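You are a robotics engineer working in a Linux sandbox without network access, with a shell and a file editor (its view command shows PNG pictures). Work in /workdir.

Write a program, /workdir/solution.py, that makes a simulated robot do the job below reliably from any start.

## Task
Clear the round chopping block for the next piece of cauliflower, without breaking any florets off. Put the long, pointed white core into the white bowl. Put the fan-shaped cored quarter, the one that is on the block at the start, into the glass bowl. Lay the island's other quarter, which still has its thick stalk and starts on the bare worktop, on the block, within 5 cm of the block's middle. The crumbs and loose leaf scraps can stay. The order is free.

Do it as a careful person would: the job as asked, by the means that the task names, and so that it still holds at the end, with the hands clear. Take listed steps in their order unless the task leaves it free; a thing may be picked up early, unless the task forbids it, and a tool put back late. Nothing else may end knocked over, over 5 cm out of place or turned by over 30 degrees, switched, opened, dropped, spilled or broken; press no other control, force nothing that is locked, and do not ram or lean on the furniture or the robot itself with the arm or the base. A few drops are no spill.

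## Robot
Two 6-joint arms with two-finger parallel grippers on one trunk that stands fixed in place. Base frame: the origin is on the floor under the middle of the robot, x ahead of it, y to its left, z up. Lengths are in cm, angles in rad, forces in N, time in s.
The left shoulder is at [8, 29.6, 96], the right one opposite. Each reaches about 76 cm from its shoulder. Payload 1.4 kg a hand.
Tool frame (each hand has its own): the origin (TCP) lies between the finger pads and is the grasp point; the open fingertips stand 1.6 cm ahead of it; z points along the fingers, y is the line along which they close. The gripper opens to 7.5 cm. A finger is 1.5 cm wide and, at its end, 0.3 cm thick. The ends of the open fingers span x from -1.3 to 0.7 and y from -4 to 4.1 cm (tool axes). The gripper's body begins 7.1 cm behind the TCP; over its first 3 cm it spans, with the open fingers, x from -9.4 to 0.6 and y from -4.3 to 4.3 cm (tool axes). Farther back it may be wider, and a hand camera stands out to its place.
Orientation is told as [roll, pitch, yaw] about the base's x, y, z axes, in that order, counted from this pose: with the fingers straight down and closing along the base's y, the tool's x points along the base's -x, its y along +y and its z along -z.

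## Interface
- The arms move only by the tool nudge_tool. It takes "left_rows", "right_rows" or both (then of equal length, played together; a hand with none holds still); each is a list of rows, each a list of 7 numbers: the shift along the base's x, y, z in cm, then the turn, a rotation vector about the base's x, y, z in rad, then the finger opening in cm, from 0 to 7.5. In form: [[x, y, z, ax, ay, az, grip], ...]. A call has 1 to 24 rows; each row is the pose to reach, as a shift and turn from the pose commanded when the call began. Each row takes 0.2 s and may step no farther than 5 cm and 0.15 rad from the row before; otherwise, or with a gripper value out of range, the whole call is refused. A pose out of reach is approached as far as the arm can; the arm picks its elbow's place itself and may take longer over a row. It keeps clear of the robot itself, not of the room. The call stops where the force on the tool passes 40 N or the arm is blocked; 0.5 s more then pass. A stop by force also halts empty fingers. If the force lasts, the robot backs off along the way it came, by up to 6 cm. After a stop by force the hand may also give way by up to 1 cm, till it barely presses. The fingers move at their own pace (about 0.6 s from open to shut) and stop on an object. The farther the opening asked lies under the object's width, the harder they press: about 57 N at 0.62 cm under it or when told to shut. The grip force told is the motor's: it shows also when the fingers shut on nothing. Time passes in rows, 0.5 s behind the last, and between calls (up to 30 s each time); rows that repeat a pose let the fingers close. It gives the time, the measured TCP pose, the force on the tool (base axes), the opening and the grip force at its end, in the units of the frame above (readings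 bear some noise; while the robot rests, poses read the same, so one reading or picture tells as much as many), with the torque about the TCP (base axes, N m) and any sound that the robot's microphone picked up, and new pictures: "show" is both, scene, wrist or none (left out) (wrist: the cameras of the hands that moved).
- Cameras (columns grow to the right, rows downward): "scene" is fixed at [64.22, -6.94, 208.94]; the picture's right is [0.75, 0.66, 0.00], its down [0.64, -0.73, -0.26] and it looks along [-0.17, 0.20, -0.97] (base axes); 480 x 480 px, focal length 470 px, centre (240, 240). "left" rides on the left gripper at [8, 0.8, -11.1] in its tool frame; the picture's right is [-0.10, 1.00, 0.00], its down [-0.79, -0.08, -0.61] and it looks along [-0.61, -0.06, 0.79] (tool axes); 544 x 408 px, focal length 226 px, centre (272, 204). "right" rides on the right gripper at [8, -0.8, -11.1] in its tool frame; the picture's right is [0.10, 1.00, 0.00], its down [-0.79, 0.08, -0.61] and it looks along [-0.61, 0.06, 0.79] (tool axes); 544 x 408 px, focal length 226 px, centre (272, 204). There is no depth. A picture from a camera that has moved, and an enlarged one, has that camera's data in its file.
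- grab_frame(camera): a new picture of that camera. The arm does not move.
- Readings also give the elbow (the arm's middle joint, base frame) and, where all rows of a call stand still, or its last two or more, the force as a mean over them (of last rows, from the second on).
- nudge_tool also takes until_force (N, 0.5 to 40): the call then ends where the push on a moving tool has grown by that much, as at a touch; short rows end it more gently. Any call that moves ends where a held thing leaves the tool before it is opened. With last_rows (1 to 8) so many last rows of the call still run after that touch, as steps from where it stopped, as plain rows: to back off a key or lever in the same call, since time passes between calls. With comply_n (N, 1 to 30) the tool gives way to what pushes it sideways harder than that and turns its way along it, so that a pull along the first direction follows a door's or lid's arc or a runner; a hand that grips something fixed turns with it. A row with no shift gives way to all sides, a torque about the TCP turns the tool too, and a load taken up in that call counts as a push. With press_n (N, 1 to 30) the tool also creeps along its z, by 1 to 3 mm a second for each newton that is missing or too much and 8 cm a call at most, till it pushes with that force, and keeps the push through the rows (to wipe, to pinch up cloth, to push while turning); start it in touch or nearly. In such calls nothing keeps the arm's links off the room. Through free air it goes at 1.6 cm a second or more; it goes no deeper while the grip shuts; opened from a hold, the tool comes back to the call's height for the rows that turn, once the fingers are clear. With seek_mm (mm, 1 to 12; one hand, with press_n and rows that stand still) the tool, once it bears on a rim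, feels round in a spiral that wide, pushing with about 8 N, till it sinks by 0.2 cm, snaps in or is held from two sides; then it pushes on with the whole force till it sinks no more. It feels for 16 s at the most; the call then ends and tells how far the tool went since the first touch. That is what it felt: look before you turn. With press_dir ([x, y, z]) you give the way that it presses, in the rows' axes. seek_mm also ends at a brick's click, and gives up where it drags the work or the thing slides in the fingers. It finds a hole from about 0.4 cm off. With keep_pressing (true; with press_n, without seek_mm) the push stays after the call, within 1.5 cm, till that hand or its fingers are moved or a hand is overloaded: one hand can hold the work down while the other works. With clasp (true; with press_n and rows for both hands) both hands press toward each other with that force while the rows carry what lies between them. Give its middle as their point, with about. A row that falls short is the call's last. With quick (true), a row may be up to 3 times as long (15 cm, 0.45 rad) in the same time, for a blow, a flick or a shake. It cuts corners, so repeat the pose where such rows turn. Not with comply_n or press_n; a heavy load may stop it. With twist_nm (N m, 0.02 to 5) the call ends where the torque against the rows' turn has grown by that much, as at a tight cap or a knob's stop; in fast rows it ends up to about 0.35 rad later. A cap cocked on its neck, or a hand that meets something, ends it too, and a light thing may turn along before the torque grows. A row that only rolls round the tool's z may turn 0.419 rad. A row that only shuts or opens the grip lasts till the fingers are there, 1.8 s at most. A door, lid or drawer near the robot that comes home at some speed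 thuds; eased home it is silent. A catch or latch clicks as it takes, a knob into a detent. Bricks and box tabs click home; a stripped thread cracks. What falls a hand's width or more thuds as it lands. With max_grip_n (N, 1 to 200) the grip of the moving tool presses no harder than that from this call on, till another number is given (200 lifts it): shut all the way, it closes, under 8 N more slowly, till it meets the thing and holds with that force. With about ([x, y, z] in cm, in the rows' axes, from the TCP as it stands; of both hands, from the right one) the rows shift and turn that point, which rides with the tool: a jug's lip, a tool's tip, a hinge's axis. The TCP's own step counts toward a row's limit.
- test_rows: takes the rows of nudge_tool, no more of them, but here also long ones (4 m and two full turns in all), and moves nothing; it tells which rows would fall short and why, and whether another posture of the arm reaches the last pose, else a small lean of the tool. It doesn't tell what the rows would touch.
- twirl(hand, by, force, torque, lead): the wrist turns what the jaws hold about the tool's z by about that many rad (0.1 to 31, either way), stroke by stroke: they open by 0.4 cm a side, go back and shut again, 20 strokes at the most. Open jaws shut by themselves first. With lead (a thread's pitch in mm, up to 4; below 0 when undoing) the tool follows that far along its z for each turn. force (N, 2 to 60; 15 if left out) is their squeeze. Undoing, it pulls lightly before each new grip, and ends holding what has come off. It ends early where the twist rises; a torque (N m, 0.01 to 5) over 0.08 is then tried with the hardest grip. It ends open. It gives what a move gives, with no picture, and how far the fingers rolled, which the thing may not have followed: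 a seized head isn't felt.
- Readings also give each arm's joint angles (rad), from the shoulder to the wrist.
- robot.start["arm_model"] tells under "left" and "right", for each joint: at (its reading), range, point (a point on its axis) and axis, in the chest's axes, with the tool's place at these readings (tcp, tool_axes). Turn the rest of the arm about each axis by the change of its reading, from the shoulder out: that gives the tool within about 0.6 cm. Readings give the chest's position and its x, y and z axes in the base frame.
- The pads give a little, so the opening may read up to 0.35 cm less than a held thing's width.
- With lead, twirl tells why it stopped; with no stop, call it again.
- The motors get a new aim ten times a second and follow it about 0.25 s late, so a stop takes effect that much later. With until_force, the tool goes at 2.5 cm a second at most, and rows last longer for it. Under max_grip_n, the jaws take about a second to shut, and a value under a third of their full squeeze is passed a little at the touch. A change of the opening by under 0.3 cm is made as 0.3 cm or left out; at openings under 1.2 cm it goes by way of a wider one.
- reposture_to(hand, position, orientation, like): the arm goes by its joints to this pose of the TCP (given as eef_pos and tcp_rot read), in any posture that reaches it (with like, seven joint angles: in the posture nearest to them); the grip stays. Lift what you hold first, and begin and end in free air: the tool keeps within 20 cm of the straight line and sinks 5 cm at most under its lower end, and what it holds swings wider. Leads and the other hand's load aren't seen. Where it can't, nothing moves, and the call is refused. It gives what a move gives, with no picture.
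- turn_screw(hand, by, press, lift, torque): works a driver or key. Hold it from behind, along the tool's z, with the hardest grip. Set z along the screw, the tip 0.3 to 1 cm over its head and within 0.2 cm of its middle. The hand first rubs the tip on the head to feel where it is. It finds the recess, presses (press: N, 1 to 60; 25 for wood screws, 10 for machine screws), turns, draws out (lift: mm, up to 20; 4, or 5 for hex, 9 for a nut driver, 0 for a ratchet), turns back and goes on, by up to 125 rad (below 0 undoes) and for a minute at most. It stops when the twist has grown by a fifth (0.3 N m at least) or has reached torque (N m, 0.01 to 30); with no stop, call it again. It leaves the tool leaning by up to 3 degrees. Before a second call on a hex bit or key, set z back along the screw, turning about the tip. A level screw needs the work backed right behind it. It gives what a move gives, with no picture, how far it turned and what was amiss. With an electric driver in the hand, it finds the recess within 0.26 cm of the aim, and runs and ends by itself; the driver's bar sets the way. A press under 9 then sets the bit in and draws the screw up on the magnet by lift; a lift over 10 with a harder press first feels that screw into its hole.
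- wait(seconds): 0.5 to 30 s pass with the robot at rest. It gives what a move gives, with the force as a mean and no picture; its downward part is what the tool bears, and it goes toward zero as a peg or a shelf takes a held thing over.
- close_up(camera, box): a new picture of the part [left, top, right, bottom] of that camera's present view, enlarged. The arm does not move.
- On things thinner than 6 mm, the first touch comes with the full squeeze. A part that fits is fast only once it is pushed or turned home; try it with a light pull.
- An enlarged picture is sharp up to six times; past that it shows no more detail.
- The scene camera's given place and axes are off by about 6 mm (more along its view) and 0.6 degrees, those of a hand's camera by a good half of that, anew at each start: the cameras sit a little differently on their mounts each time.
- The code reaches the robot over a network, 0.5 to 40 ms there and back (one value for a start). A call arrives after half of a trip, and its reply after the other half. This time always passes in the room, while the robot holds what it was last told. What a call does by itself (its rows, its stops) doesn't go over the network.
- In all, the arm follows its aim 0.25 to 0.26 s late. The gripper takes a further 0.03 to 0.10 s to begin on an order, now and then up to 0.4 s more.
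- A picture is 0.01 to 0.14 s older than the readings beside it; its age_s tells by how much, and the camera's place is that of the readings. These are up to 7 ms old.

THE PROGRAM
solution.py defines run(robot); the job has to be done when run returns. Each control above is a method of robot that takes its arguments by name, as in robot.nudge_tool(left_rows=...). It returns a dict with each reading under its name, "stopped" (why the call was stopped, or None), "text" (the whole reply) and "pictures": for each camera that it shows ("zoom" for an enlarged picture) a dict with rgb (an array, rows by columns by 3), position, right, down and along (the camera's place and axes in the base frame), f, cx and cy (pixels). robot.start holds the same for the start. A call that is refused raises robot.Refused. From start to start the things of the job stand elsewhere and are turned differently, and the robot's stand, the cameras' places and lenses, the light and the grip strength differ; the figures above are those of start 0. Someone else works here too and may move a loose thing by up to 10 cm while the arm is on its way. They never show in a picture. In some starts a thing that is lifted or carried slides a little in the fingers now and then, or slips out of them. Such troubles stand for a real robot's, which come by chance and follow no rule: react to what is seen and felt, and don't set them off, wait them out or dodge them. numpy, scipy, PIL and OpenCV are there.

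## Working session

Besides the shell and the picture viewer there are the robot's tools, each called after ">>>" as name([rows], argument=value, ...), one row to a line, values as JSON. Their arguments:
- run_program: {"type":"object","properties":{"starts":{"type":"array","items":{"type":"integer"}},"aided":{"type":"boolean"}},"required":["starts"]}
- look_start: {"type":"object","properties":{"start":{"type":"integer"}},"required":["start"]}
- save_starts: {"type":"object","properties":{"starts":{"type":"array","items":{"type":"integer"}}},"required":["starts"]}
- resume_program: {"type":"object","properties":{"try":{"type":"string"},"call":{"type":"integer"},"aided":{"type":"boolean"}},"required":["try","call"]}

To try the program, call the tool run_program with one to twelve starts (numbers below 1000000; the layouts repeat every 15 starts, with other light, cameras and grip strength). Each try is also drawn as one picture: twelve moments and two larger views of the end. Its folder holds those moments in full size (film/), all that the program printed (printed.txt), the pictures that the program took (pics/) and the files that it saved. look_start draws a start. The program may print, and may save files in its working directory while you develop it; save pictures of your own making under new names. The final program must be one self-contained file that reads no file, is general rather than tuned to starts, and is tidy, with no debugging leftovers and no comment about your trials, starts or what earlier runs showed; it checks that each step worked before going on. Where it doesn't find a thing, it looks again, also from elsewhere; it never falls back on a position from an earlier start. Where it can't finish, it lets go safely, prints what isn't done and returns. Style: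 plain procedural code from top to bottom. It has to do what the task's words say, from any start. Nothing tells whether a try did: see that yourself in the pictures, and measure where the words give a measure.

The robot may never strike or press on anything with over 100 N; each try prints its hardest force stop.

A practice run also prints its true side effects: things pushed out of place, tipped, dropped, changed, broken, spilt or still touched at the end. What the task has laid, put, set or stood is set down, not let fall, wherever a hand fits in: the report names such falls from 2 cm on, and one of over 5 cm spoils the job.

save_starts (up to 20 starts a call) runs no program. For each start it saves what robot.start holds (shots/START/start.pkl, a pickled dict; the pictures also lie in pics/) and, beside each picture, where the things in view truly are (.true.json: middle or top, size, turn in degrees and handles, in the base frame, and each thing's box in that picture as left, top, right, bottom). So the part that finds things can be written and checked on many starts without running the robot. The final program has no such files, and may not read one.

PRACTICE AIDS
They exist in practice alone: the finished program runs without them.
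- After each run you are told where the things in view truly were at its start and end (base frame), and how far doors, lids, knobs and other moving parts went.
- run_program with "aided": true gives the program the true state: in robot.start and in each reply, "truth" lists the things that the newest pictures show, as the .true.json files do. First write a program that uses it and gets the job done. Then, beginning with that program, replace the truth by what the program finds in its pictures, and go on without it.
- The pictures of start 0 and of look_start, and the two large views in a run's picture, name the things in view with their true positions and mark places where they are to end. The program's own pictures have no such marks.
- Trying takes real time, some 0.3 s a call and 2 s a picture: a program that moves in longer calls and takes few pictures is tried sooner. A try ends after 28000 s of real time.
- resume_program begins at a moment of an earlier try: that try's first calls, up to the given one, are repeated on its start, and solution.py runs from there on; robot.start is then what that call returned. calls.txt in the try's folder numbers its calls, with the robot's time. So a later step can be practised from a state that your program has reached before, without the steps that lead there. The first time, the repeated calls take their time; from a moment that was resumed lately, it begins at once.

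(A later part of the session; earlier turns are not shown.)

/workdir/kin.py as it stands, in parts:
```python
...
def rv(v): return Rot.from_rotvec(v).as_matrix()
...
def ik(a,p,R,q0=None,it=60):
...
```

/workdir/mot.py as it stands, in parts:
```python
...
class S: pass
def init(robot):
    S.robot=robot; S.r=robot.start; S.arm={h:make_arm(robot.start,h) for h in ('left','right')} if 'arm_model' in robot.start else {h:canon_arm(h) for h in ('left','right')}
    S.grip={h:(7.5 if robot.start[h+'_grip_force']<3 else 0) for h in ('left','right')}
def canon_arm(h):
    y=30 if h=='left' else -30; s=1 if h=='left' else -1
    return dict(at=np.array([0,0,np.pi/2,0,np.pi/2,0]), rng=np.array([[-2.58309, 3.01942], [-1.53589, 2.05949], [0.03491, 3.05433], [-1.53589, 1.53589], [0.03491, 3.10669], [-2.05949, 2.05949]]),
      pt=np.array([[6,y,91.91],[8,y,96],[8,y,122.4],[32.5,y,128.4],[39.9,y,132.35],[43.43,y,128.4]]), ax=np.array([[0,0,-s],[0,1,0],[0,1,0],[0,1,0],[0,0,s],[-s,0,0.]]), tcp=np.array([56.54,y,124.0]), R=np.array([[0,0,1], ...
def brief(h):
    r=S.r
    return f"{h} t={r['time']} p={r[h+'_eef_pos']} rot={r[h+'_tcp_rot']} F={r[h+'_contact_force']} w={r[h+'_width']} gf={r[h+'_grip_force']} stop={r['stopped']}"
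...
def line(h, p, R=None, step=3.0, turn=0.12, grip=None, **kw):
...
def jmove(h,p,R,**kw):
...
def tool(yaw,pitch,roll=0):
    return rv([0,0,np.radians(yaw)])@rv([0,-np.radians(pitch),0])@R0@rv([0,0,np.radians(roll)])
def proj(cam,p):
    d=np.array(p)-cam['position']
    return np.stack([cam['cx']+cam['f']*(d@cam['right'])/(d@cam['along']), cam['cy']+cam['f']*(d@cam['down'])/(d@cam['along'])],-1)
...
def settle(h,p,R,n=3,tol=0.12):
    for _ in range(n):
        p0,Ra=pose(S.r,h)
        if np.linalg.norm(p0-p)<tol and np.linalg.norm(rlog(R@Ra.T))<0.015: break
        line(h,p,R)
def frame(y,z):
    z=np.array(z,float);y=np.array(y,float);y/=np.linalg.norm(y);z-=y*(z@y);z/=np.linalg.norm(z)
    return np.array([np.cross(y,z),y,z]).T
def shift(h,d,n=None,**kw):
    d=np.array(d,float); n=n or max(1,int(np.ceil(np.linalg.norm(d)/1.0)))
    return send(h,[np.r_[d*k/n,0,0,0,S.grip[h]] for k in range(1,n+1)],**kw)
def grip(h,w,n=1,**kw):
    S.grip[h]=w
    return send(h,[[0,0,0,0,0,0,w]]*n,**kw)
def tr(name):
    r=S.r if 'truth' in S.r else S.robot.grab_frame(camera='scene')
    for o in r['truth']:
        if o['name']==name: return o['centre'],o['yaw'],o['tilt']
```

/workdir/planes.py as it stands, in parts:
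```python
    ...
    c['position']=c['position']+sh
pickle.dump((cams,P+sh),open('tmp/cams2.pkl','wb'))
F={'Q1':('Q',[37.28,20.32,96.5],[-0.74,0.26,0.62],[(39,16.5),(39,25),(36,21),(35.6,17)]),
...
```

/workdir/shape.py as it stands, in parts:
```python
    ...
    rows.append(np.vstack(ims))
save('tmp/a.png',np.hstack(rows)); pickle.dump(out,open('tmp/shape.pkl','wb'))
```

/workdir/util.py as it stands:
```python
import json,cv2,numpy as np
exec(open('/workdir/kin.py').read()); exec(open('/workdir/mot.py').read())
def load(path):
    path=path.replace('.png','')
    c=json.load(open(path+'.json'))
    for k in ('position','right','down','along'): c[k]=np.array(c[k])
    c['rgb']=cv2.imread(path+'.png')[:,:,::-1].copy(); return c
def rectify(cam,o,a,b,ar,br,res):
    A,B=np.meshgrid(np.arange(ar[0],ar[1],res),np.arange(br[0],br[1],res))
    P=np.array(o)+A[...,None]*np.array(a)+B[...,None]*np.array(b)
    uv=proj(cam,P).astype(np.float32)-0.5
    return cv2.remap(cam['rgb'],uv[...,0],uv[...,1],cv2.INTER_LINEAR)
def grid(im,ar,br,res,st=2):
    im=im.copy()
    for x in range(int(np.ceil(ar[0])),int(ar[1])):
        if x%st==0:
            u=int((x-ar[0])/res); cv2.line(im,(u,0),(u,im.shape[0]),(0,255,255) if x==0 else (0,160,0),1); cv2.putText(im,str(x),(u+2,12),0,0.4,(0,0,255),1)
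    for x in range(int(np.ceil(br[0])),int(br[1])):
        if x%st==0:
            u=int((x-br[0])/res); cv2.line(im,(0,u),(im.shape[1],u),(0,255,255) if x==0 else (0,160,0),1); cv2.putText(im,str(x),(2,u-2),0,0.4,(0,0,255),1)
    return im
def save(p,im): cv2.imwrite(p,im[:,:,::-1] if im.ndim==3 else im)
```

>>> run_program(starts=[13], aided=true)

```text
start 13: the program ran to its end; ended at 54 s after 45 calls; force stops 0; side effects: quarter is still touched; picture: runs/008_start13/film.png
truly, at the start (base frame, cm): cauliflower core middle [56.2, 44.8, 102.0], turned 90.0 degrees; white bowl middle [70.0, 8.0, 95.9], turned 90.0 degrees; cored cauliflower quarter middle [55.4, 26.8, 105.4], turned 90.0 degrees; glass bowl middle [42.7, -9.6, 96.1], turned 80.0 degrees; cauliflower quarter middle [40.0, 18.9, 98.4], turned -90.0 degrees; chopping block top [60.0, 40.0, 99.2], turned 90.0 degrees; small leaf scrap middle [49.2, 37.6, 99.5], turned 90.0 degrees; cauliflower floret middle [39.6, 24.4, 95.1], turned -90.0 degrees; green leaf scrap middle [48.8, 32.9, 99.7], turned 90.0 degrees; cauliflower floret middle [37.3, 21.0, 94.0], turned -90.0 degrees; cauliflower floret middle [42.3, 21.4, 93.9], turned -90.0 degrees; cauliflower floret middle [37.2, 17.4, 94.4], turned -90.0 degrees; cauliflower floret middle [52.5, 28.6, 104.6], turned 90.0 degrees; cauliflower floret middle [37.8, 16.0, 96.5], turned -90.0 degrees; cauliflower floret middle [42.8, 17.6, 94.2], turned -90.0 degrees; cauliflower floret middle [53.5, 27.0, 102.0], turned 90.0 degrees
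truly, at the end (base frame, cm): cauliflower core middle [56.2, 44.8, 102.0], turned 90.0 degrees; white bowl middle [70.0, 8.0, 95.9], turned 90.0 degrees; cored cauliflower quarter middle [55.4, 26.8, 105.4], turned 90.0 degrees; glass bowl middle [42.7, -9.6, 96.1], turned 80.0 degrees; cauliflower quarter middle [36.4, 19.4, 98.5], turned -88.0 degrees; chopping block top [60.0, 40.0, 99.2], turned 90.0 degrees; cauliflower floret middle [39.8, 16.9, 98.2], turned -88.0 degrees; cauliflower floret middle [40.9, 18.0, 96.2], turned -88.0 degrees; cauliflower floret middle [40.5, 21.7, 95.3], turned -88.0 degrees; cauliflower floret middle [37.4, 24.6, 94.9], turned -88.0 degrees; cauliflower floret middle [35.5, 16.2, 96.1], turned -88.0 degrees; cauliflower floret middle [36.0, 21.0, 93.1], turned -88.0 degrees; cauliflower floret middle [35.9, 17.4, 93.9], turned -88.0 degrees; green leaf scrap middle [48.8, 32.9, 99.7], turned 90.0 degrees; cauliflower floret middle [53.5, 27.0, 102.0], turned 90.0 degrees; cauliflower floret middle [52.5, 28.6, 104.6], turned 90.0 degrees
[ 0.46841568  0.49863686  1.18641837  1.53589     1.65999768 -1.03818137] 0.13666198923245634
left t=7.2 p=[37.03, 18.36, 105.37] rot=[0.291, 0.075, -1.468] F=[1.0, 0.2, 2.2] w=7.49 gf=0.2 stop=None
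at left t=13.9 p=[40.05, 18.51, 98.94] rot=[-0.023, 0.114, -1.512] F=[-1.7, 1.4, -0.2] w=7.49 gf=0.2 stop=None
shut 10 left t=17.0 p=[40.07, 18.61, 98.96] rot=[-0.024, 0.12, -1.518] F=[-0.8, 0.6, 1.1] w=4.78 gf=7.3 stop=None ([40.0, 18.9, 98.4], -90.0, 1)
lift left t=17.8 p=[40.07, 18.61, 98.96] rot=[-0.024, 0.12, -1.518] F=[-0.4, 0.9, 1.2] w=4.78 gf=7.4 stop=None ([40.0, 18.9, 98.4], -90.0, 1) 
down left t=22.0 p=[40.02, 18.67, 98.76] rot=[0.016, 0.107, -1.517] F=[3.7, -2.4, 14.8] w=4.81 gf=7.9 stop=None ([39.9, 18.8, 98.4], -91.0, 2)
([39.9, 18.9, 98.4], -91.0, 0)
at left t=29.9 p=[39.92, 18.61, 98.96] rot=[-0.024, 0.117, -1.511] F=[0.6, -0.9, -0.1] w=7.49 gf=0.0 stop=None
shut 25 left t=32.0 p=[39.93, 18.66, 98.96] rot=[-0.023, 0.122, -1.51] F=[-5.6, 2.9, -0.2] w=4.6 gf=24.1 stop=None ([39.8, 18.9, 98.4], -91.0, 1)
lift left t=32.8 p=[39.93, 18.62, 98.97] rot=[-0.023, 0.122, -1.511] F=[-1.7, 1.4, 0.4] w=4.6 gf=24.8 stop=None ([39.8, 18.9, 98.4], -91.0, 1) 
down left t=37.0 p=[39.85, 18.62, 98.8] rot=[0.012, 0.112, -1.511] F=[3.0, -2.8, 15.5] w=4.6 gf=23.6 stop=None ([39.6, 18.8, 98.4], -91.0, 3)
([39.9, 19.0, 98.4], -91.0, 0)
at left t=44.9 p=[39.83, 18.64, 99.09] rot=[-0.021, 0.117, -1.512] F=[-3.2, 1.8, -1.1] w=7.49 gf=0.0 stop=None
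shut 50 left t=46.8 p=[39.88, 19.97, 100.89] rot=[0.017, 0.164, -1.499] F=[0.9, 0.2, 8.1] w=0.0 gf=34.4 stop=None ([39.8, 18.8, 98.4], -89.0, 0)
lift left t=47.8 p=[39.87, 19.98, 100.9] rot=[0.017, 0.164, -1.499] F=[-0.5, 1.4, 6.0] w=0.0 gf=34.4 stop=None ([39.8, 18.8, 98.4], -89.0, 0) 1.0]]
down left t=52.0 p=[39.86, 20.07, 100.75] rot=[0.066, 0.151, -1.494] F=[1.7, -1.9, 19.8] w=0.0 gf=33.8 stop=None ([39.8, 18.8, 98.4], -89.0, 1)
([36.4, 19.4, 98.5], -88.0, 28)
```

```bash
cd /workdir
python3 - <<'EOF'
from util import *
a=canon_arm('left')
for s in (1,-1):
  for t in (-40,-30,-20,-10,0,10,20,30,40):
    R=frame(s*np.array([0.998,0.062,-0.027]),[0,np.sin(np.radians(t)),-np.cos(np.radians(t))])
    o=[]
    for z in (99,104,110):
        q,e=ik(a,np.array([40,18.7,z]),R,np.array([.3,.3,1.5,1.2,1.57,-1.3*s]),200); o.append((q[2:].round(2).tolist(),round(float(e),1)))
    print(s,t,o)
EOF
```

```text
1 -40 [([1.57, 1.22, 0.88, -1.34], 0.0), ([1.34, 1.42, 0.88, -1.34], 0.0), ([0.92, 1.54, 0.88, -1.34], 6.1)]
1 -30 [([1.49, 1.27, 1.06, -1.27], 0.0), ([1.25, 1.48, 1.06, -1.27], 0.0), ([0.69, 1.54, 1.06, -1.27], 10.6)]
1 -20 [([1.42, 1.33, 1.23, -1.21], 0.0), ([1.15, 1.54, 1.23, -1.21], 0.3), ([0.19, 1.54, 1.23, -1.21], 17.3)]
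1 -10 [([1.33, 1.4, 1.4, -1.15], 0.0), ([1.05, 1.54, 1.4, -1.15], 2.9), ([0.53, 1.54, 1.4, -1.15], 21.4)]
1 0 [([1.25, 1.48, 1.56, -1.09], 0.0), ([0.92, 1.54, 1.56, -1.09], 6.4), ([0.26, 1.54, 1.56, -1.09], 14.2)]
1 10 [([1.16, 1.54, 1.71, -1.02], 1.1), ([0.7, 1.54, 1.71, -1.02], 11.7), ([0.03, 1.54, 1.71, -1.02], 18.2)]
1 20 [([1.05, 1.54, 1.84, -0.94], 4.5), ([0.59, 1.54, 1.84, -0.95], 22.0), ([0.03, 1.54, 1.85, -0.95], 20.1)]
1 30 [([0.91, 1.54, 1.96, -0.86], 8.9), ([0.32, 1.54, 1.97, -0.88], 22.3), ([0.03, 1.54, 1.98, -0.87], 21.9)]
1 40 [([0.27, 1.54, 2.08, -0.77], 21.8), ([0.33, 1.54, 2.09, -0.78], 18.0), ([0.03, 1.54, 2.09, -0.78], 23.9)]
-1 -40 [([1.74, 1.17, 0.87, 1.54], 0.0), ([1.57, 1.37, 0.87, 1.54], 0.0), ([1.29, 1.54, 0.87, 1.55], 2.1)]
-1 -30 [([1.68, 1.22, 1.05, 1.61], 0.0), ([1.48, 1.42, 1.05, 1.61], 0.0), ([1.16, 1.54, 1.05, 1.61], 4.2)]
-1 -20 [([1.6, 1.28, 1.22, 1.68], 0.0), ([1.39, 1.48, 1.22, 1.68], 0.0), ([0.99, 1.54, 1.22, 1.68], 7.4)]
-1 -10 [([1.52, 1.35, 1.39, 1.75], 0.0), ([1.29, 1.54, 1.39, 1.75], 0.6), ([0.72, 1.54, 1.39, 1.76], 13.2)]
-1 0 [([1.43, 1.43, 1.56, 1.83], 0.0), ([1.17, 1.54, 1.56, 1.83], 3.6), ([0.35, 1.54, 1.56, 1.83], 19.4)]
-1 10 [([1.34, 1.53, 1.73, 1.92], 0.0), ([1.02, 1.54, 1.73, 1.92], 7.9), ([0.44, 1.54, 1.72, 1.91], 28.3)]
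-1 20 [([1.23, 1.54, 1.88, 2.01], 3.5), ([0.76, 1.54, 1.88, 2.01], 15.2), ([0.29, 1.54, 1.88, 2.0], 19.8)]
-1 30 [([1.08, 1.54, 2.02, 2.06], 8.2), ([0.46, 1.54, 2.04, 2.06], 21.7), ([0.03, 1.54, 2.05, 2.06], 25.6)]
-1 40 [([0.83, 1.54, 2.18, 2.06], 15.0), ([0.36, 1.54, 2.23, 2.06], 28.5), ([0.09, 1.54, 2.25, 2.06], 26.6)]
```

```bash
cd /workdir; cat > exp.py <<'EOF'
def run(robot):
    init(robot); h='left'; N='cauliflower quarter'
    line(h,(26,46,112),tool(0,45))
    t=np.radians(-33); R=frame([0.998,0.062,-0.027],[0,np.sin(t),-np.cos(t)])
    g=np.array([40.05,18.3,97.7])-1.6*R[:,2]
    jmove(h,(36,22,112),tool(0,30))
    jmove(h,g+[-3,0,6],rv([0,-.3,0])@R); print(brief(h))
    for f in (8,16,28):
        line(h,g+[0,0,2],R); settle(h,g+[0,0,2],R); line(h,g,R,step=0.7); settle(h,g,R); print('at',brief(h))
        grip(h,0,3,max_grip_n=f); print('shut',f,brief(h),tr(N))
        shift(h,[0,0,2.],n=6,show='both'); print('lift',brief(h),tr(N))
        S.r=robot.wait(seconds=5); print('wait',brief(h),tr(N))
        shift(h,[0,0,-2.],n=6); print('down',brief(h),tr(N))
        grip(h,7.5); shift(h,[0,0,2],show='scene'); print(tr(N))
EOF
cat kin.py mot.py exp.py > solution.py
```

```text
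(no output)
```

>>> run_program(starts=[13], aided=true)

```text
start 13: the program ran to its end; ended at 68 s after 39 calls; force stops 0; side effects: quarter is still touched; picture: runs/009_start13/film.png
truly, at the start (base frame, cm): cauliflower core middle [56.2, 44.8, 102.0], turned 90.0 degrees; white bowl middle [70.0, 8.0, 95.9], turned 90.0 degrees; cored cauliflower quarter middle [55.4, 26.8, 105.4], turned 90.0 degrees; glass bowl middle [42.7, -9.6, 96.1], turned 80.0 degrees; cauliflower quarter middle [40.0, 18.9, 98.4], turned -90.0 degrees; chopping block top [60.0, 40.0, 99.2], turned 90.0 degrees; small leaf scrap middle [49.2, 37.6, 99.5], turned 90.0 degrees; cauliflower floret middle [39.6, 24.4, 95.1], turned -90.0 degrees; green leaf scrap middle [48.8, 32.9, 99.7], turned 90.0 degrees; cauliflower floret middle [37.3, 21.0, 94.0], turned -90.0 degrees; cauliflower floret middle [42.3, 21.4, 93.9], turned -90.0 degrees; cauliflower floret middle [37.2, 17.4, 94.4], turned -90.0 degrees; cauliflower floret middle [52.5, 28.6, 104.6], turned 90.0 degrees; cauliflower floret middle [37.8, 16.0, 96.5], turned -90.0 degrees; cauliflower floret middle [42.8, 17.6, 94.2], turned -90.0 degrees; cauliflower floret middle [53.5, 27.0, 102.0], turned 90.0 degrees
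truly, at the end (base frame, cm): cauliflower core middle [56.2, 44.8, 102.0], turned 90.0 degrees; white bowl middle [70.0, 8.0, 95.9], turned 90.0 degrees; cored cauliflower quarter middle [55.4, 26.8, 105.4], turned 90.0 degrees; glass bowl middle [42.7, -9.6, 96.1], turned 80.0 degrees; cauliflower quarter middle [39.7, 18.0, 98.4], turned -96.0 degrees; chopping block top [60.0, 40.0, 99.2], turned 90.0 degrees; cauliflower floret middle [42.3, 15.3, 96.4], turned -96.0 degrees; cauliflower leaf middle [42.2, 14.1, 96.6], turned -96.0 degrees; cauliflower floret middle [42.6, 20.5, 94.2], turned -96.0 degrees; cauliflower floret middle [42.7, 16.6, 94.4], turned -96.0 degrees; cauliflower floret middle [40.1, 23.6, 95.4], turned -96.0 degrees; cauliflower floret middle [37.4, 15.5, 96.1], turned -96.0 degrees; cauliflower floret middle [37.6, 20.6, 93.9], turned -96.0 degrees; cauliflower floret middle [37.1, 17.0, 94.1], turned -96.0 degrees; cauliflower floret middle [55.0, 23.3, 102.5], turned 90.0 degrees; cauliflower floret middle [53.5, 27.0, 102.0], turned 90.0 degrees
left t=7.2 p=[36.93, 19.07, 104.87] rot=[0.323, -0.555, -1.676] F=[2.8, -0.2, 2.1] w=7.49 gf=0.2 stop=None
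at left t=12.3 p=[40.0, 19.15, 98.84] rot=[-0.035, -0.576, -1.487] F=[1.9, 0.0, -1.4] w=7.49 gf=0.0 stop=None
shut 8 left t=16.5 p=[40.02, 19.27, 99.68] rot=[-0.009, -0.583, -1.497] F=[-0.1, 0.1, 2.7] w=2.81 gf=6.1 stop=None ([40.0, 18.9, 98.4], -90.0, 0)
lift left t=18.9 p=[39.99, 19.41, 101.2] rot=[0.0, -0.581, -1.503] F=[1.0, 0.2, 1.6] w=0.0 gf=17.6 stop=stopped in row 4 (left hand): the held thing left the tool; the commanded pose is now the measured one ([40.0, 18.9, 98.4], -90.0, 0)
wait left t=24.5 p=[39.98, 19.41, 101.2] rot=[0.0, -0.581, -1.503] F=[1.3, -0.9, 1.7] w=0.0 gf=17.4 stop=None ([40.0, 18.9, 98.4], -90.0, 0)
down left t=26.2 p=[40.09, 19.3, 101.05] rot=[0.045, -0.602, -1.525] F=[1.9, 1.4, 10.5] w=0.0 gf=17.8 stop=None ([40.1, 18.8, 98.4], -91.0, 1)
([39.3, 18.4, 98.4], -93.0, 9)
at left t=31.4 p=[40.12, 19.17, 99.02] rot=[-0.035, -0.573, -1.491] F=[2.1, 0.0, 1.4] w=7.46 gf=0.0 stop=None
shut 16 left t=34.9 p=[40.13, 19.27, 99.28] rot=[-0.023, -0.573, -1.494] F=[3.0, 1.7, 5.3] w=3.51 gf=9.5 stop=None ([40.2, 18.8, 98.4], -93.0, 0)
lift left t=37.3 p=[39.54, 19.27, 100.92] rot=[-0.035, -0.577, -1.483] F=[-2.1, 2.3, 3.3] w=0.0 gf=38.6 stop=stopped in row 4 (left hand): the held thing left the tool; the commanded pose is now the measured one ([39.4, 18.2, 98.4], -92.0, 8)
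wait left t=42.8 p=[39.57, 19.25, 100.91] rot=[-0.033, -0.578, -1.485] F=[0.0, 1.0, 1.6] w=0.0 gf=38.7 stop=None ([39.4, 18.2, 98.4], -92.0, 8)
down left t=44.5 p=[39.6, 19.19, 100.8] rot=[0.002, -0.595, -1.503] F=[2.1, 2.3, 13.1] w=0.0 gf=38.2 stop=None ([39.5, 18.1, 98.4], -93.0, 8)
([36.4, 17.7, 98.7], -87.0, 31)
at left t=53.2 p=[40.15, 18.69, 100.31] rot=[-0.021, -0.616, -1.48] F=[1.1, 4.1, 31.5] w=7.49 gf=0.0 stop=None
shut 28 left t=57.2 p=[43.46, 19.97, 99.85] rot=[0.166, -0.527, -1.602] F=[-3.4, 3.8, 24.4] w=0.0 gf=22.7 stop=None ([43.4, 18.8, 98.5], -95.0, 25)
lift left t=58.9 p=[43.38, 19.87, 100.47] rot=[0.15, -0.522, -1.604] F=[-2.3, 3.1, 17.5] w=0.0 gf=23.2 stop=None ([43.3, 18.7, 98.5], -95.0, 24)
wait left t=64.4 p=[43.36, 19.83, 100.47] rot=[0.15, -0.522, -1.607] F=[-1.4, 2.5, 17.3] w=0.0 gf=22.4 stop=None ([43.3, 18.6, 98.5], -95.0, 24)
down left t=66.1 p=[43.51, 19.8, 99.82] rot=[0.168, -0.523, -1.614] F=[-0.2, 2.5, 26.2] w=0.0 gf=23.0 stop=None ([43.4, 18.6, 98.5], -96.0, 25)
([39.7, 18.0, 98.4], -96.0, 6)
```

```bash
cd /workdir
python3 - <<'EOF'
from util import *
import pickle
cams,P=pickle.load(open('tmp/cams2.pkl','rb'))
ims=[]
for i in (2,5,38,40,45,46,23,29):
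    c=[c for c in cams if c['id']==i and c['obj']=='Q'][0]
    o=np.array([40.4,15.5,98.3]); d=o-c['position']; d/=np.linalg.norm(d); a=np.cross(d,[0,0,1]);a/=np.linalg.norm(a); b=np.cross(d,a)
    im=rectify(c,o,a,b,(-6,6),(-5,6),0.027); cv2.putText(im,f'{i} {(-d).round(2)}',(3,14),0,.5,(0,255,0),1); ims.append(im)
save('tmp/a.png',np.vstack([np.hstack(ims[:4]),np.hstack(ims[4:])]))
EOF
```

```text
(no output)
```

View /workdir/tmp/a.png

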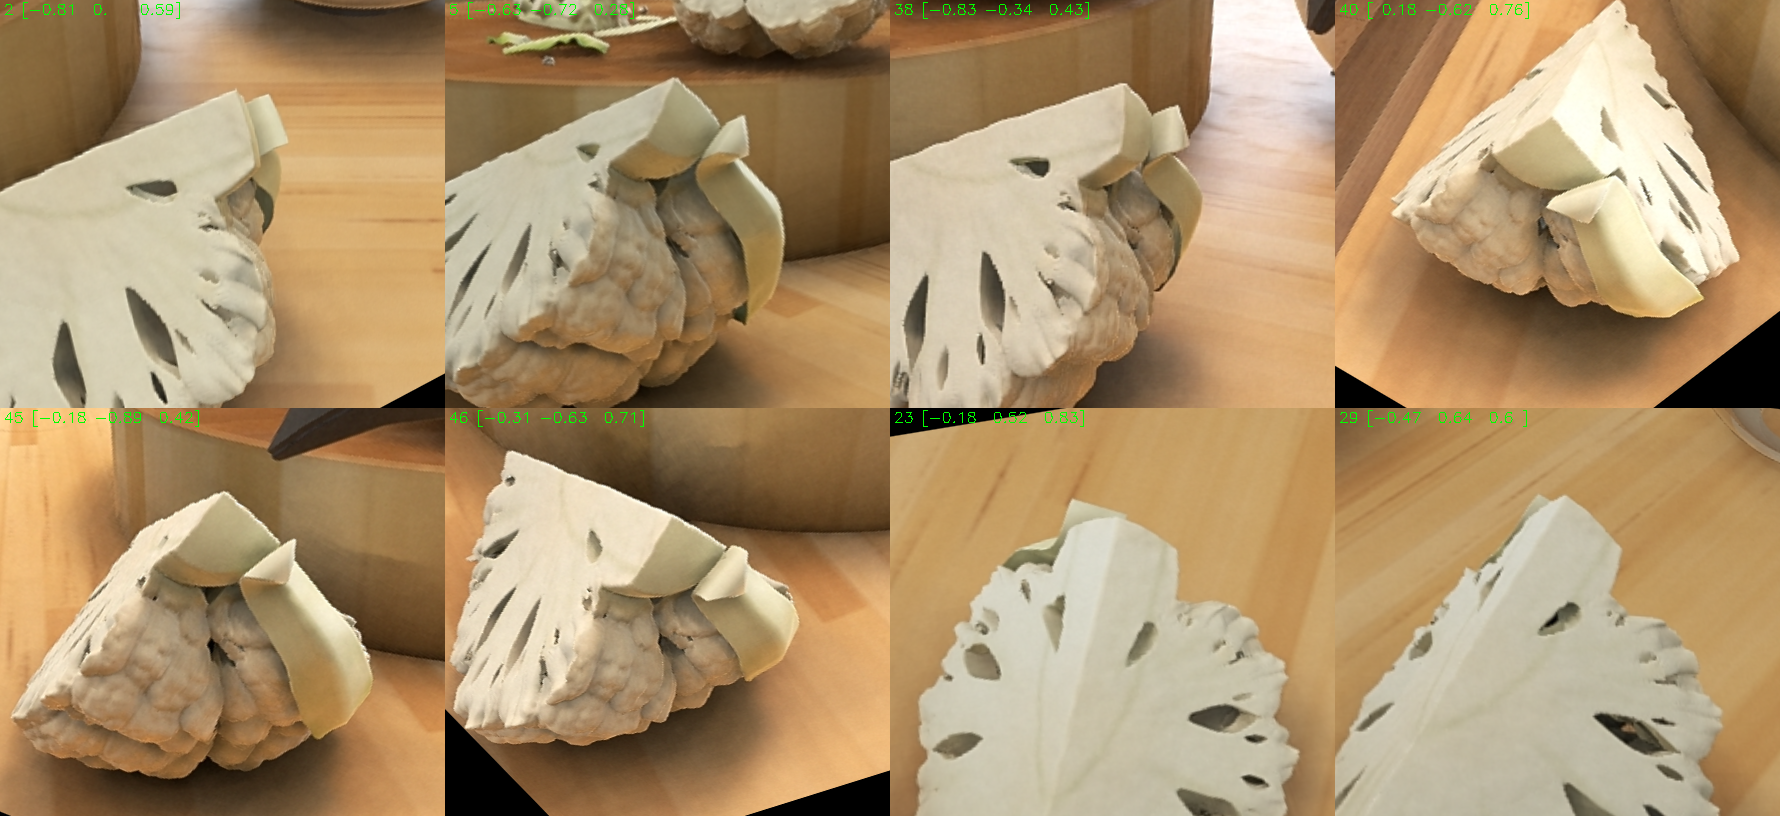

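```bash
cd /workdir; cat > mvs.py <<'EOF'
from util import *
import pickle
from scipy import ndimage as ni
cams,_=pickle.load(open('tmp/cams2.pkl','rb')); shp=pickle.load(open('tmp/shape.pkl','rb')); pl=pickle.load(open('tmp/planes.pkl','rb'))
out={}
for n in 'QCK':
    ax,occ=shp[n]['ax'],shp[n]['occ'].copy(); G=np.stack(np.meshgrid(*ax,indexing='ij'),-1)
    for k,(c,nn) in pl.items():
        if k[0]==n: occ&=((G-c)@nn<0.05)|((G[...,1]<14.9)&(n=='Q')&(G[...,0]>40.4))
    cs=[c for c in cams if c['obj']==n]; S_=G[occ&~ni.binary_erosion(occ,iterations=2)]
    for c in cs:
        c['g']=cv2.GaussianBlur(np.log(cv2.cvtColor(c['rgb'],cv2.COLOR_RGB2GRAY).astype(np.float32)+20),(0,0),1.0)
        H,W=c['g'].shape; uv=np.floor(proj(c,S_)).astype(int); d=(S_-c['position'])@c['along']; ok=(uv[:,0]>=0)&(uv[:,0]<W)&(uv[:,1]>=0)&(uv[:,1]<H)
        D=np.full((H,W),999,np.float32); np.minimum.at(D,(uv[ok,1],uv[ok,0]),d[ok]); D=cv2.erode(D,np.ones((5,5))); m=D<900
        c['m']=m; c['D']=np.where(m,cv2.GaussianBlur(D*m,(0,0),8)/(cv2.GaussianBlur(m.astype(np.float32),(0,0),8)+1e-6),999)
    pts=[]
    box=lambda a:cv2.GaussianBlur(a,(0,0),3.0)
    for c in cs:
        H,W=c['g'].shape; u,v=np.meshgrid(np.arange(0,W,2)+.5,np.arange(0,H,2)+.5); m=c['m'][::2,::2]
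        ray=((u-c['cx'])/c['f'])[...,None]*c['right']+((v-c['cy'])/c['f'])[...,None]*c['down']+c['along']
        D=c['D'][::2,::2]; D=D[tuple(ni.distance_transform_edt(~m,return_indices=True)[1])]
        P0=c['position']+ray*D[...,None]; nr=np.cross(np.gradient(P0,axis=0),np.gradient(P0,axis=1)); nr/=np.linalg.norm(nr,axis=-1,keepdims=True)
        A=c['g'][::2,::2].copy(); mA=box(A); vA=box(A*A)-mA*mA
        o=shp[n]['com']; dr=lambda c:(c['position']-o)/np.linalg.norm(c['position']-o)
        nb=sorted([b for b in cs if 0.45<dr(b)@dr(c)<0.985],key=lambda b:-dr(b)@dr(c))[:7]
        if len(nb)<2: continue
        ds=np.arange(-0.4,2.4,0.08); sc=np.zeros((len(ds),)+m.shape,np.float32)
        vis=[]
        for b in nb:
            w=b['position']-P0; vis.append((w*nr).sum(-1)/np.linalg.norm(w,axis=-1)>0.15)
        for i,dd in enumerate(ds):
            Pp=P0+ray*dd; L=[]
            for b,vi in zip(nb,vis):
                uv=(proj(b,Pp)-.5).astype(np.float32); B=cv2.remap(b['g'],uv[...,0],uv[...,1],1); mB=box(B)
                L.append(np.where(vi,(box(A*B)-mA*mB)/np.sqrt(np.maximum(vA,0)*np.maximum(box(B*B)-mB*mB,0)+1e-9),0))
            sc[i]=np.sort(L,axis=0)[-2:].mean(0)
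        k=sc.argmax(0); good=(sc.max(0)>0.8)&ni.binary_erosion(m,iterations=4)&(k>0)&(k<len(ds)-1)
        Pp=(P0+ray*ds[k][...,None])[good]; pts.append(np.c_[Pp,np.full(len(Pp),c['id'])])
    pts=np.vstack(pts); out[n]=dict(pts=pts,occ=occ,ax=ax); print(n,len(pts))
pickle.dump(out,open('tmp/mvs.pkl','wb'))
EOF
time python3 mvs.py; cat > slices.py <<'EOF'
from util import *
import pickle,sys
M=pickle.load(open('tmp/mvs.pkl','rb'))
def sl(n,axis,vals):
    m=M[n]; p=m['pts']; ax=m['ax']; o=[i for i in range(3) if i!=axis]; ims=[]
    for v in vals:
        k=np.argmin(abs(ax[axis]-v)); s=np.take(m['occ'],k,axis).T
        im=np.repeat((255-40*cv2.resize(s.astype(np.uint8),None,fx=3,fy=3,interpolation=0))[...,None],3,2).astype(np.uint8)
        q=p[abs(p[:,axis]-v)<.08]; u=((q[:,o]-[ax[o[0]][0]-.075,ax[o[1]][0]-.075])/.05).astype(int); ok=(u>=0).all(1)&(u[:,0]<im.shape[1])&(u[:,1]<im.shape[0]); im[u[ok,1],u[ok,0]]=(255,0,0)
        im=grid(im,(ax[o[0]][0],ax[o[0]][-1]),(ax[o[1]][0],ax[o[1]][-1]),.05); cv2.putText(im,f'{n} {"xyz"[axis]}={v}',(30,30),0,.5,(0,0,0),1)
        ims.append(cv2.copyMakeBorder(im,0,240-im.shape[0],0,360-im.shape[1],0))
    return np.hstack(ims)
save('tmp/a.png',np.vstack([sl('Q',0,[36.5,38,39.5,41,43]),sl('Q',1,[15.5,17,20,23,25]),sl('C',0,[52,53.5,55,57,59]),sl('C',1,[21,23,25,27,29])]))
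EOF
python3 slices.py
```

```text
Q 268542
C 277531
K 55819
real	1m1.363s
user	1m0.906s
sys	0m0.317s
```

View /workdir/tmp/a.png

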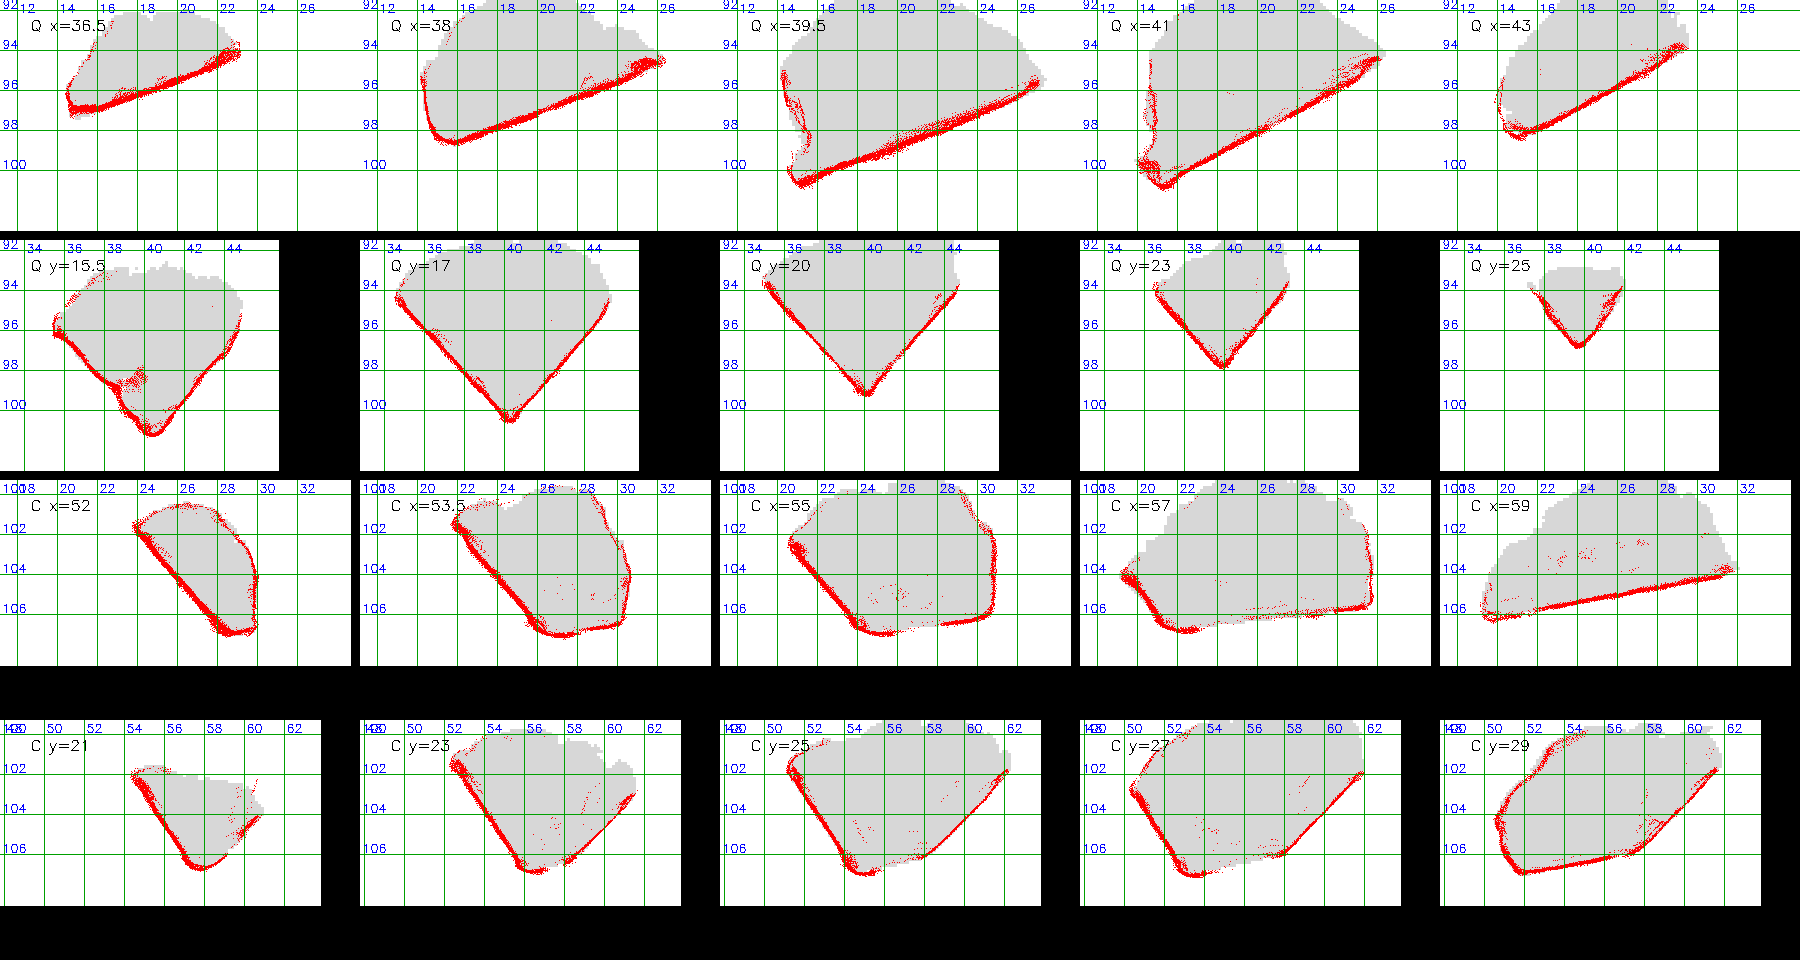

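```bash
cd /workdir; cat > anti.py <<'EOF'
from util import *
import pickle
from scipy import ndimage as ni
M=pickle.load(open('tmp/mvs.pkl','rb'))
for n,z0 in (('Q',91.4),('C',99.2)):
    ax,occ=M[n]['ax'],M[n]['occ']; G=np.stack(np.meshgrid(*ax,indexing='ij'),-1); com=G[occ].mean(0)
    sm=ni.gaussian_filter(occ.astype(float),3.0,mode='constant'); g=-np.stack(np.gradient(sm),-1); g/=np.linalg.norm(g,axis=-1,keepdims=True)+1e-9
    surf=occ&~ni.binary_erosion(occ)&(G[...,2]>z0+0.8); P=G[surf][::4];Nn=g[surf][::4]
    print(n,com.round(2),occ.sum()*.15**3,len(P))
    D=P[None]-P[:,None]; L=np.linalg.norm(D,axis=-1)+1e-9; c1=-(D*Nn[:,None]).sum(-1)/L; c=np.minimum(c1,c1.T); del D
    for wmax in (5,6,6.8,7.5):
        cc=np.where((L<wmax)&(L>2.5),c,0); print(' w<',wmax)
        for _ in range(6):
            i,j=np.unravel_index(cc.argmax(),cc.shape); u=(P[j]-P[i])/L[i,j]
            print('   ang %.0f w %.1f'%(np.degrees(np.arccos(cc[i,j])),L[i,j]),P[i].round(1),P[j].round(1),'lever %.1f'%np.linalg.norm(np.cross(com-P[i],u)))
            a=np.linalg.norm(P-P[i],axis=1)<2.2;b=np.linalg.norm(P-P[j],axis=1)<2.2; cc[np.ix_(a,b)]=0;cc[np.ix_(b,a)]=0
EOF
python3 anti.py
```

```text
Q [40.09 19.05 94.81] 457.2652499999999 2540
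 w< 5
   ang 14 w 4.2 [37.4 23.9 93.4] [40.7 24.3 96. ] lever 5.1
   ang 19 w 5.0 [37.  24.2 93.9] [41.9 24.6 93.9] lever 5.5
   ang 22 w 4.4 [38.5 24.  96. ] [41.8 24.6 93.1] lever 5.2
   ang 25 w 3.4 [42.2 14.7 94.5] [43.6 16.8 96.7] lever 4.4
   ang 25 w 4.8 [37.1 17.6 97. ] [39.5 14.6 94.2] lever 3.5
   ang 27 w 2.5 [39.1 15.3 99.1] [ 40.7  17.  100. ] lever 5.6
 w< 6
   ang 14 w 4.2 [37.4 23.9 93.4] [40.7 24.3 96. ] lever 5.1
   ang 19 w 5.0 [37.  24.2 93.9] [41.9 24.6 93.9] lever 5.5
   ang 21 w 5.5 [40.7 16.1 92.2] [43.1 19.2 96. ] lever 2.4
   ang 22 w 4.4 [38.5 24.  96. ] [41.8 24.6 93.1] lever 5.2
   ang 24 w 5.5 [37.1 18.8 96.4] [39.5 16.1 92.2] lever 2.4
   ang 25 w 3.4 [42.2 14.7 94.5] [43.6 16.8 96.7] lever 4.4
 w< 6.8
   ang 14 w 4.2 [37.4 23.9 93.4] [40.7 24.3 96. ] lever 5.1
   ang 16 w 6.8 [37.  14.7 94.9] [41.2 18.6 98.5] lever 3.1
   ang 19 w 5.0 [37.  24.2 93.9] [41.9 24.6 93.9] lever 5.5
   ang 21 w 6.7 [35.9 18.3 92.7] [38.2 15.  98.1] lever 3.8
   ang 21 w 5.5 [40.7 16.1 92.2] [43.1 19.2 96. ] lever 2.4
   ang 22 w 6.7 [36.8 21.3 92.2] [40.4 21.5 97.9] lever 2.7
 w< 7.5
   ang 3 w 7.3 [35.6 19.4 92.8] [40.7 21.6 97.5] lever 2.3
   ang 11 w 7.1 [35.8 15.3 95.4] [40.9 18.6 99. ] lever 3.5
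   ang 13 w 7.3 [36.4 18.9 92.4] [42.1 19.8 96.9] lever 0.6
   ang 13 w 7.4 [39.1 14.7 93.7] [40.1 19.1 99.6] lever 2.9
   ang 14 w 7.3 [37.4 16.1 92.7] [41.5 19.8 97.5] lever 1.1
   ang 14 w 4.2 [37.4 23.9 93.4] [40.7 24.3 96. ] lever 5.1
C [ 56.49  26.05 102.86] 512.976375 2873
 w< 5
   ang 20 w 4.0 [ 56.9  20.  103. ] [ 58.4  21.6 106.3] lever 5.7
   ang 22 w 4.4 [ 57.1  30.  100.2] [ 59.5  29.3 103.8] lever 4.1
   ang 24 w 4.7 [ 57.2  21.8 106.6] [ 58.9  21.  102.3] lever 5.2
   ang 27 w 5.0 [ 56.6  20.9 102.3] [ 56.6  23.3 106.6] lever 4.3
   ang 28 w 4.8 [ 58.1  22.8 100.3] [ 59.9  24.9 104.2] lever 3.4
   ang 28 w 3.2 [ 59.2  29.3 100. ] [ 60.5  28.7 102.9] lever 4.7
 w< 6
   ang 20 w 5.6 [ 56.6  29.7 100.3] [ 56.8  28.8 105.9] lever 3.2
   ang 20 w 4.0 [ 56.9  20.  103. ] [ 58.4  21.6 106.3] lever 5.7
   ang 20 w 5.9 [ 57.4  24.  106.3] [ 57.8  22.7 100.6] lever 3.0
   ang 22 w 4.4 [ 57.1  30.  100.2] [ 59.5  29.3 103.8] lever 4.1
   ang 24 w 4.7 [ 57.2  21.8 106.6] [ 58.9  21.  102.3] lever 5.2
   ang 24 w 6.0 [ 55.6  21.2 101.4] [ 56.8  24.  106.5] lever 3.5
 w< 6.8
   ang 5 w 6.3 [ 53.8  24.6 100.6] [ 55.4  25.5 106.6] lever 2.3
   ang 8 w 6.8 [ 54.5  25.1 100.2] [ 57.7  26.4 106. ] lever 0.5
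   ang 10 w 6.8 [ 55.   22.8 100. ] [ 56.8  24.6 106.3] lever 2.4
   ang 14 w 6.8 [ 52.1  26.3 100.3] [ 55.   26.6 106.5] lever 2.9
   ang 17 w 6.8 [ 54.5  25.1 100.2] [ 55.6  27.8 106.3] lever 1.5
   ang 17 w 6.8 [ 54.5  24.8 100. ] [ 59.2  24.9 105. ] lever 1.3
 w< 7.5
   ang 4 w 6.9 [ 54.5  24.8 100. ] [ 58.   25.2 106. ] lever 1.1
   ang 5 w 6.3 [ 53.8  24.6 100.6] [ 55.4  25.5 106.6] lever 2.3
   ang 9 w 7.4 [ 53.3  23.  100.6] [ 58.3  24.6 105.9] lever 2.3
   ang 11 w 6.9 [ 52.7  26.7 100. ] [ 55.1  26.7 106.5] lever 2.6
   ang 12 w 6.9 [ 54.5  24.  100. ] [ 56.5  23.6 106.6] lever 2.5
   ang 13 w 6.9 [ 54.5  25.1 100.2] [ 57.8  27.5 105.7] lever 0.4
```

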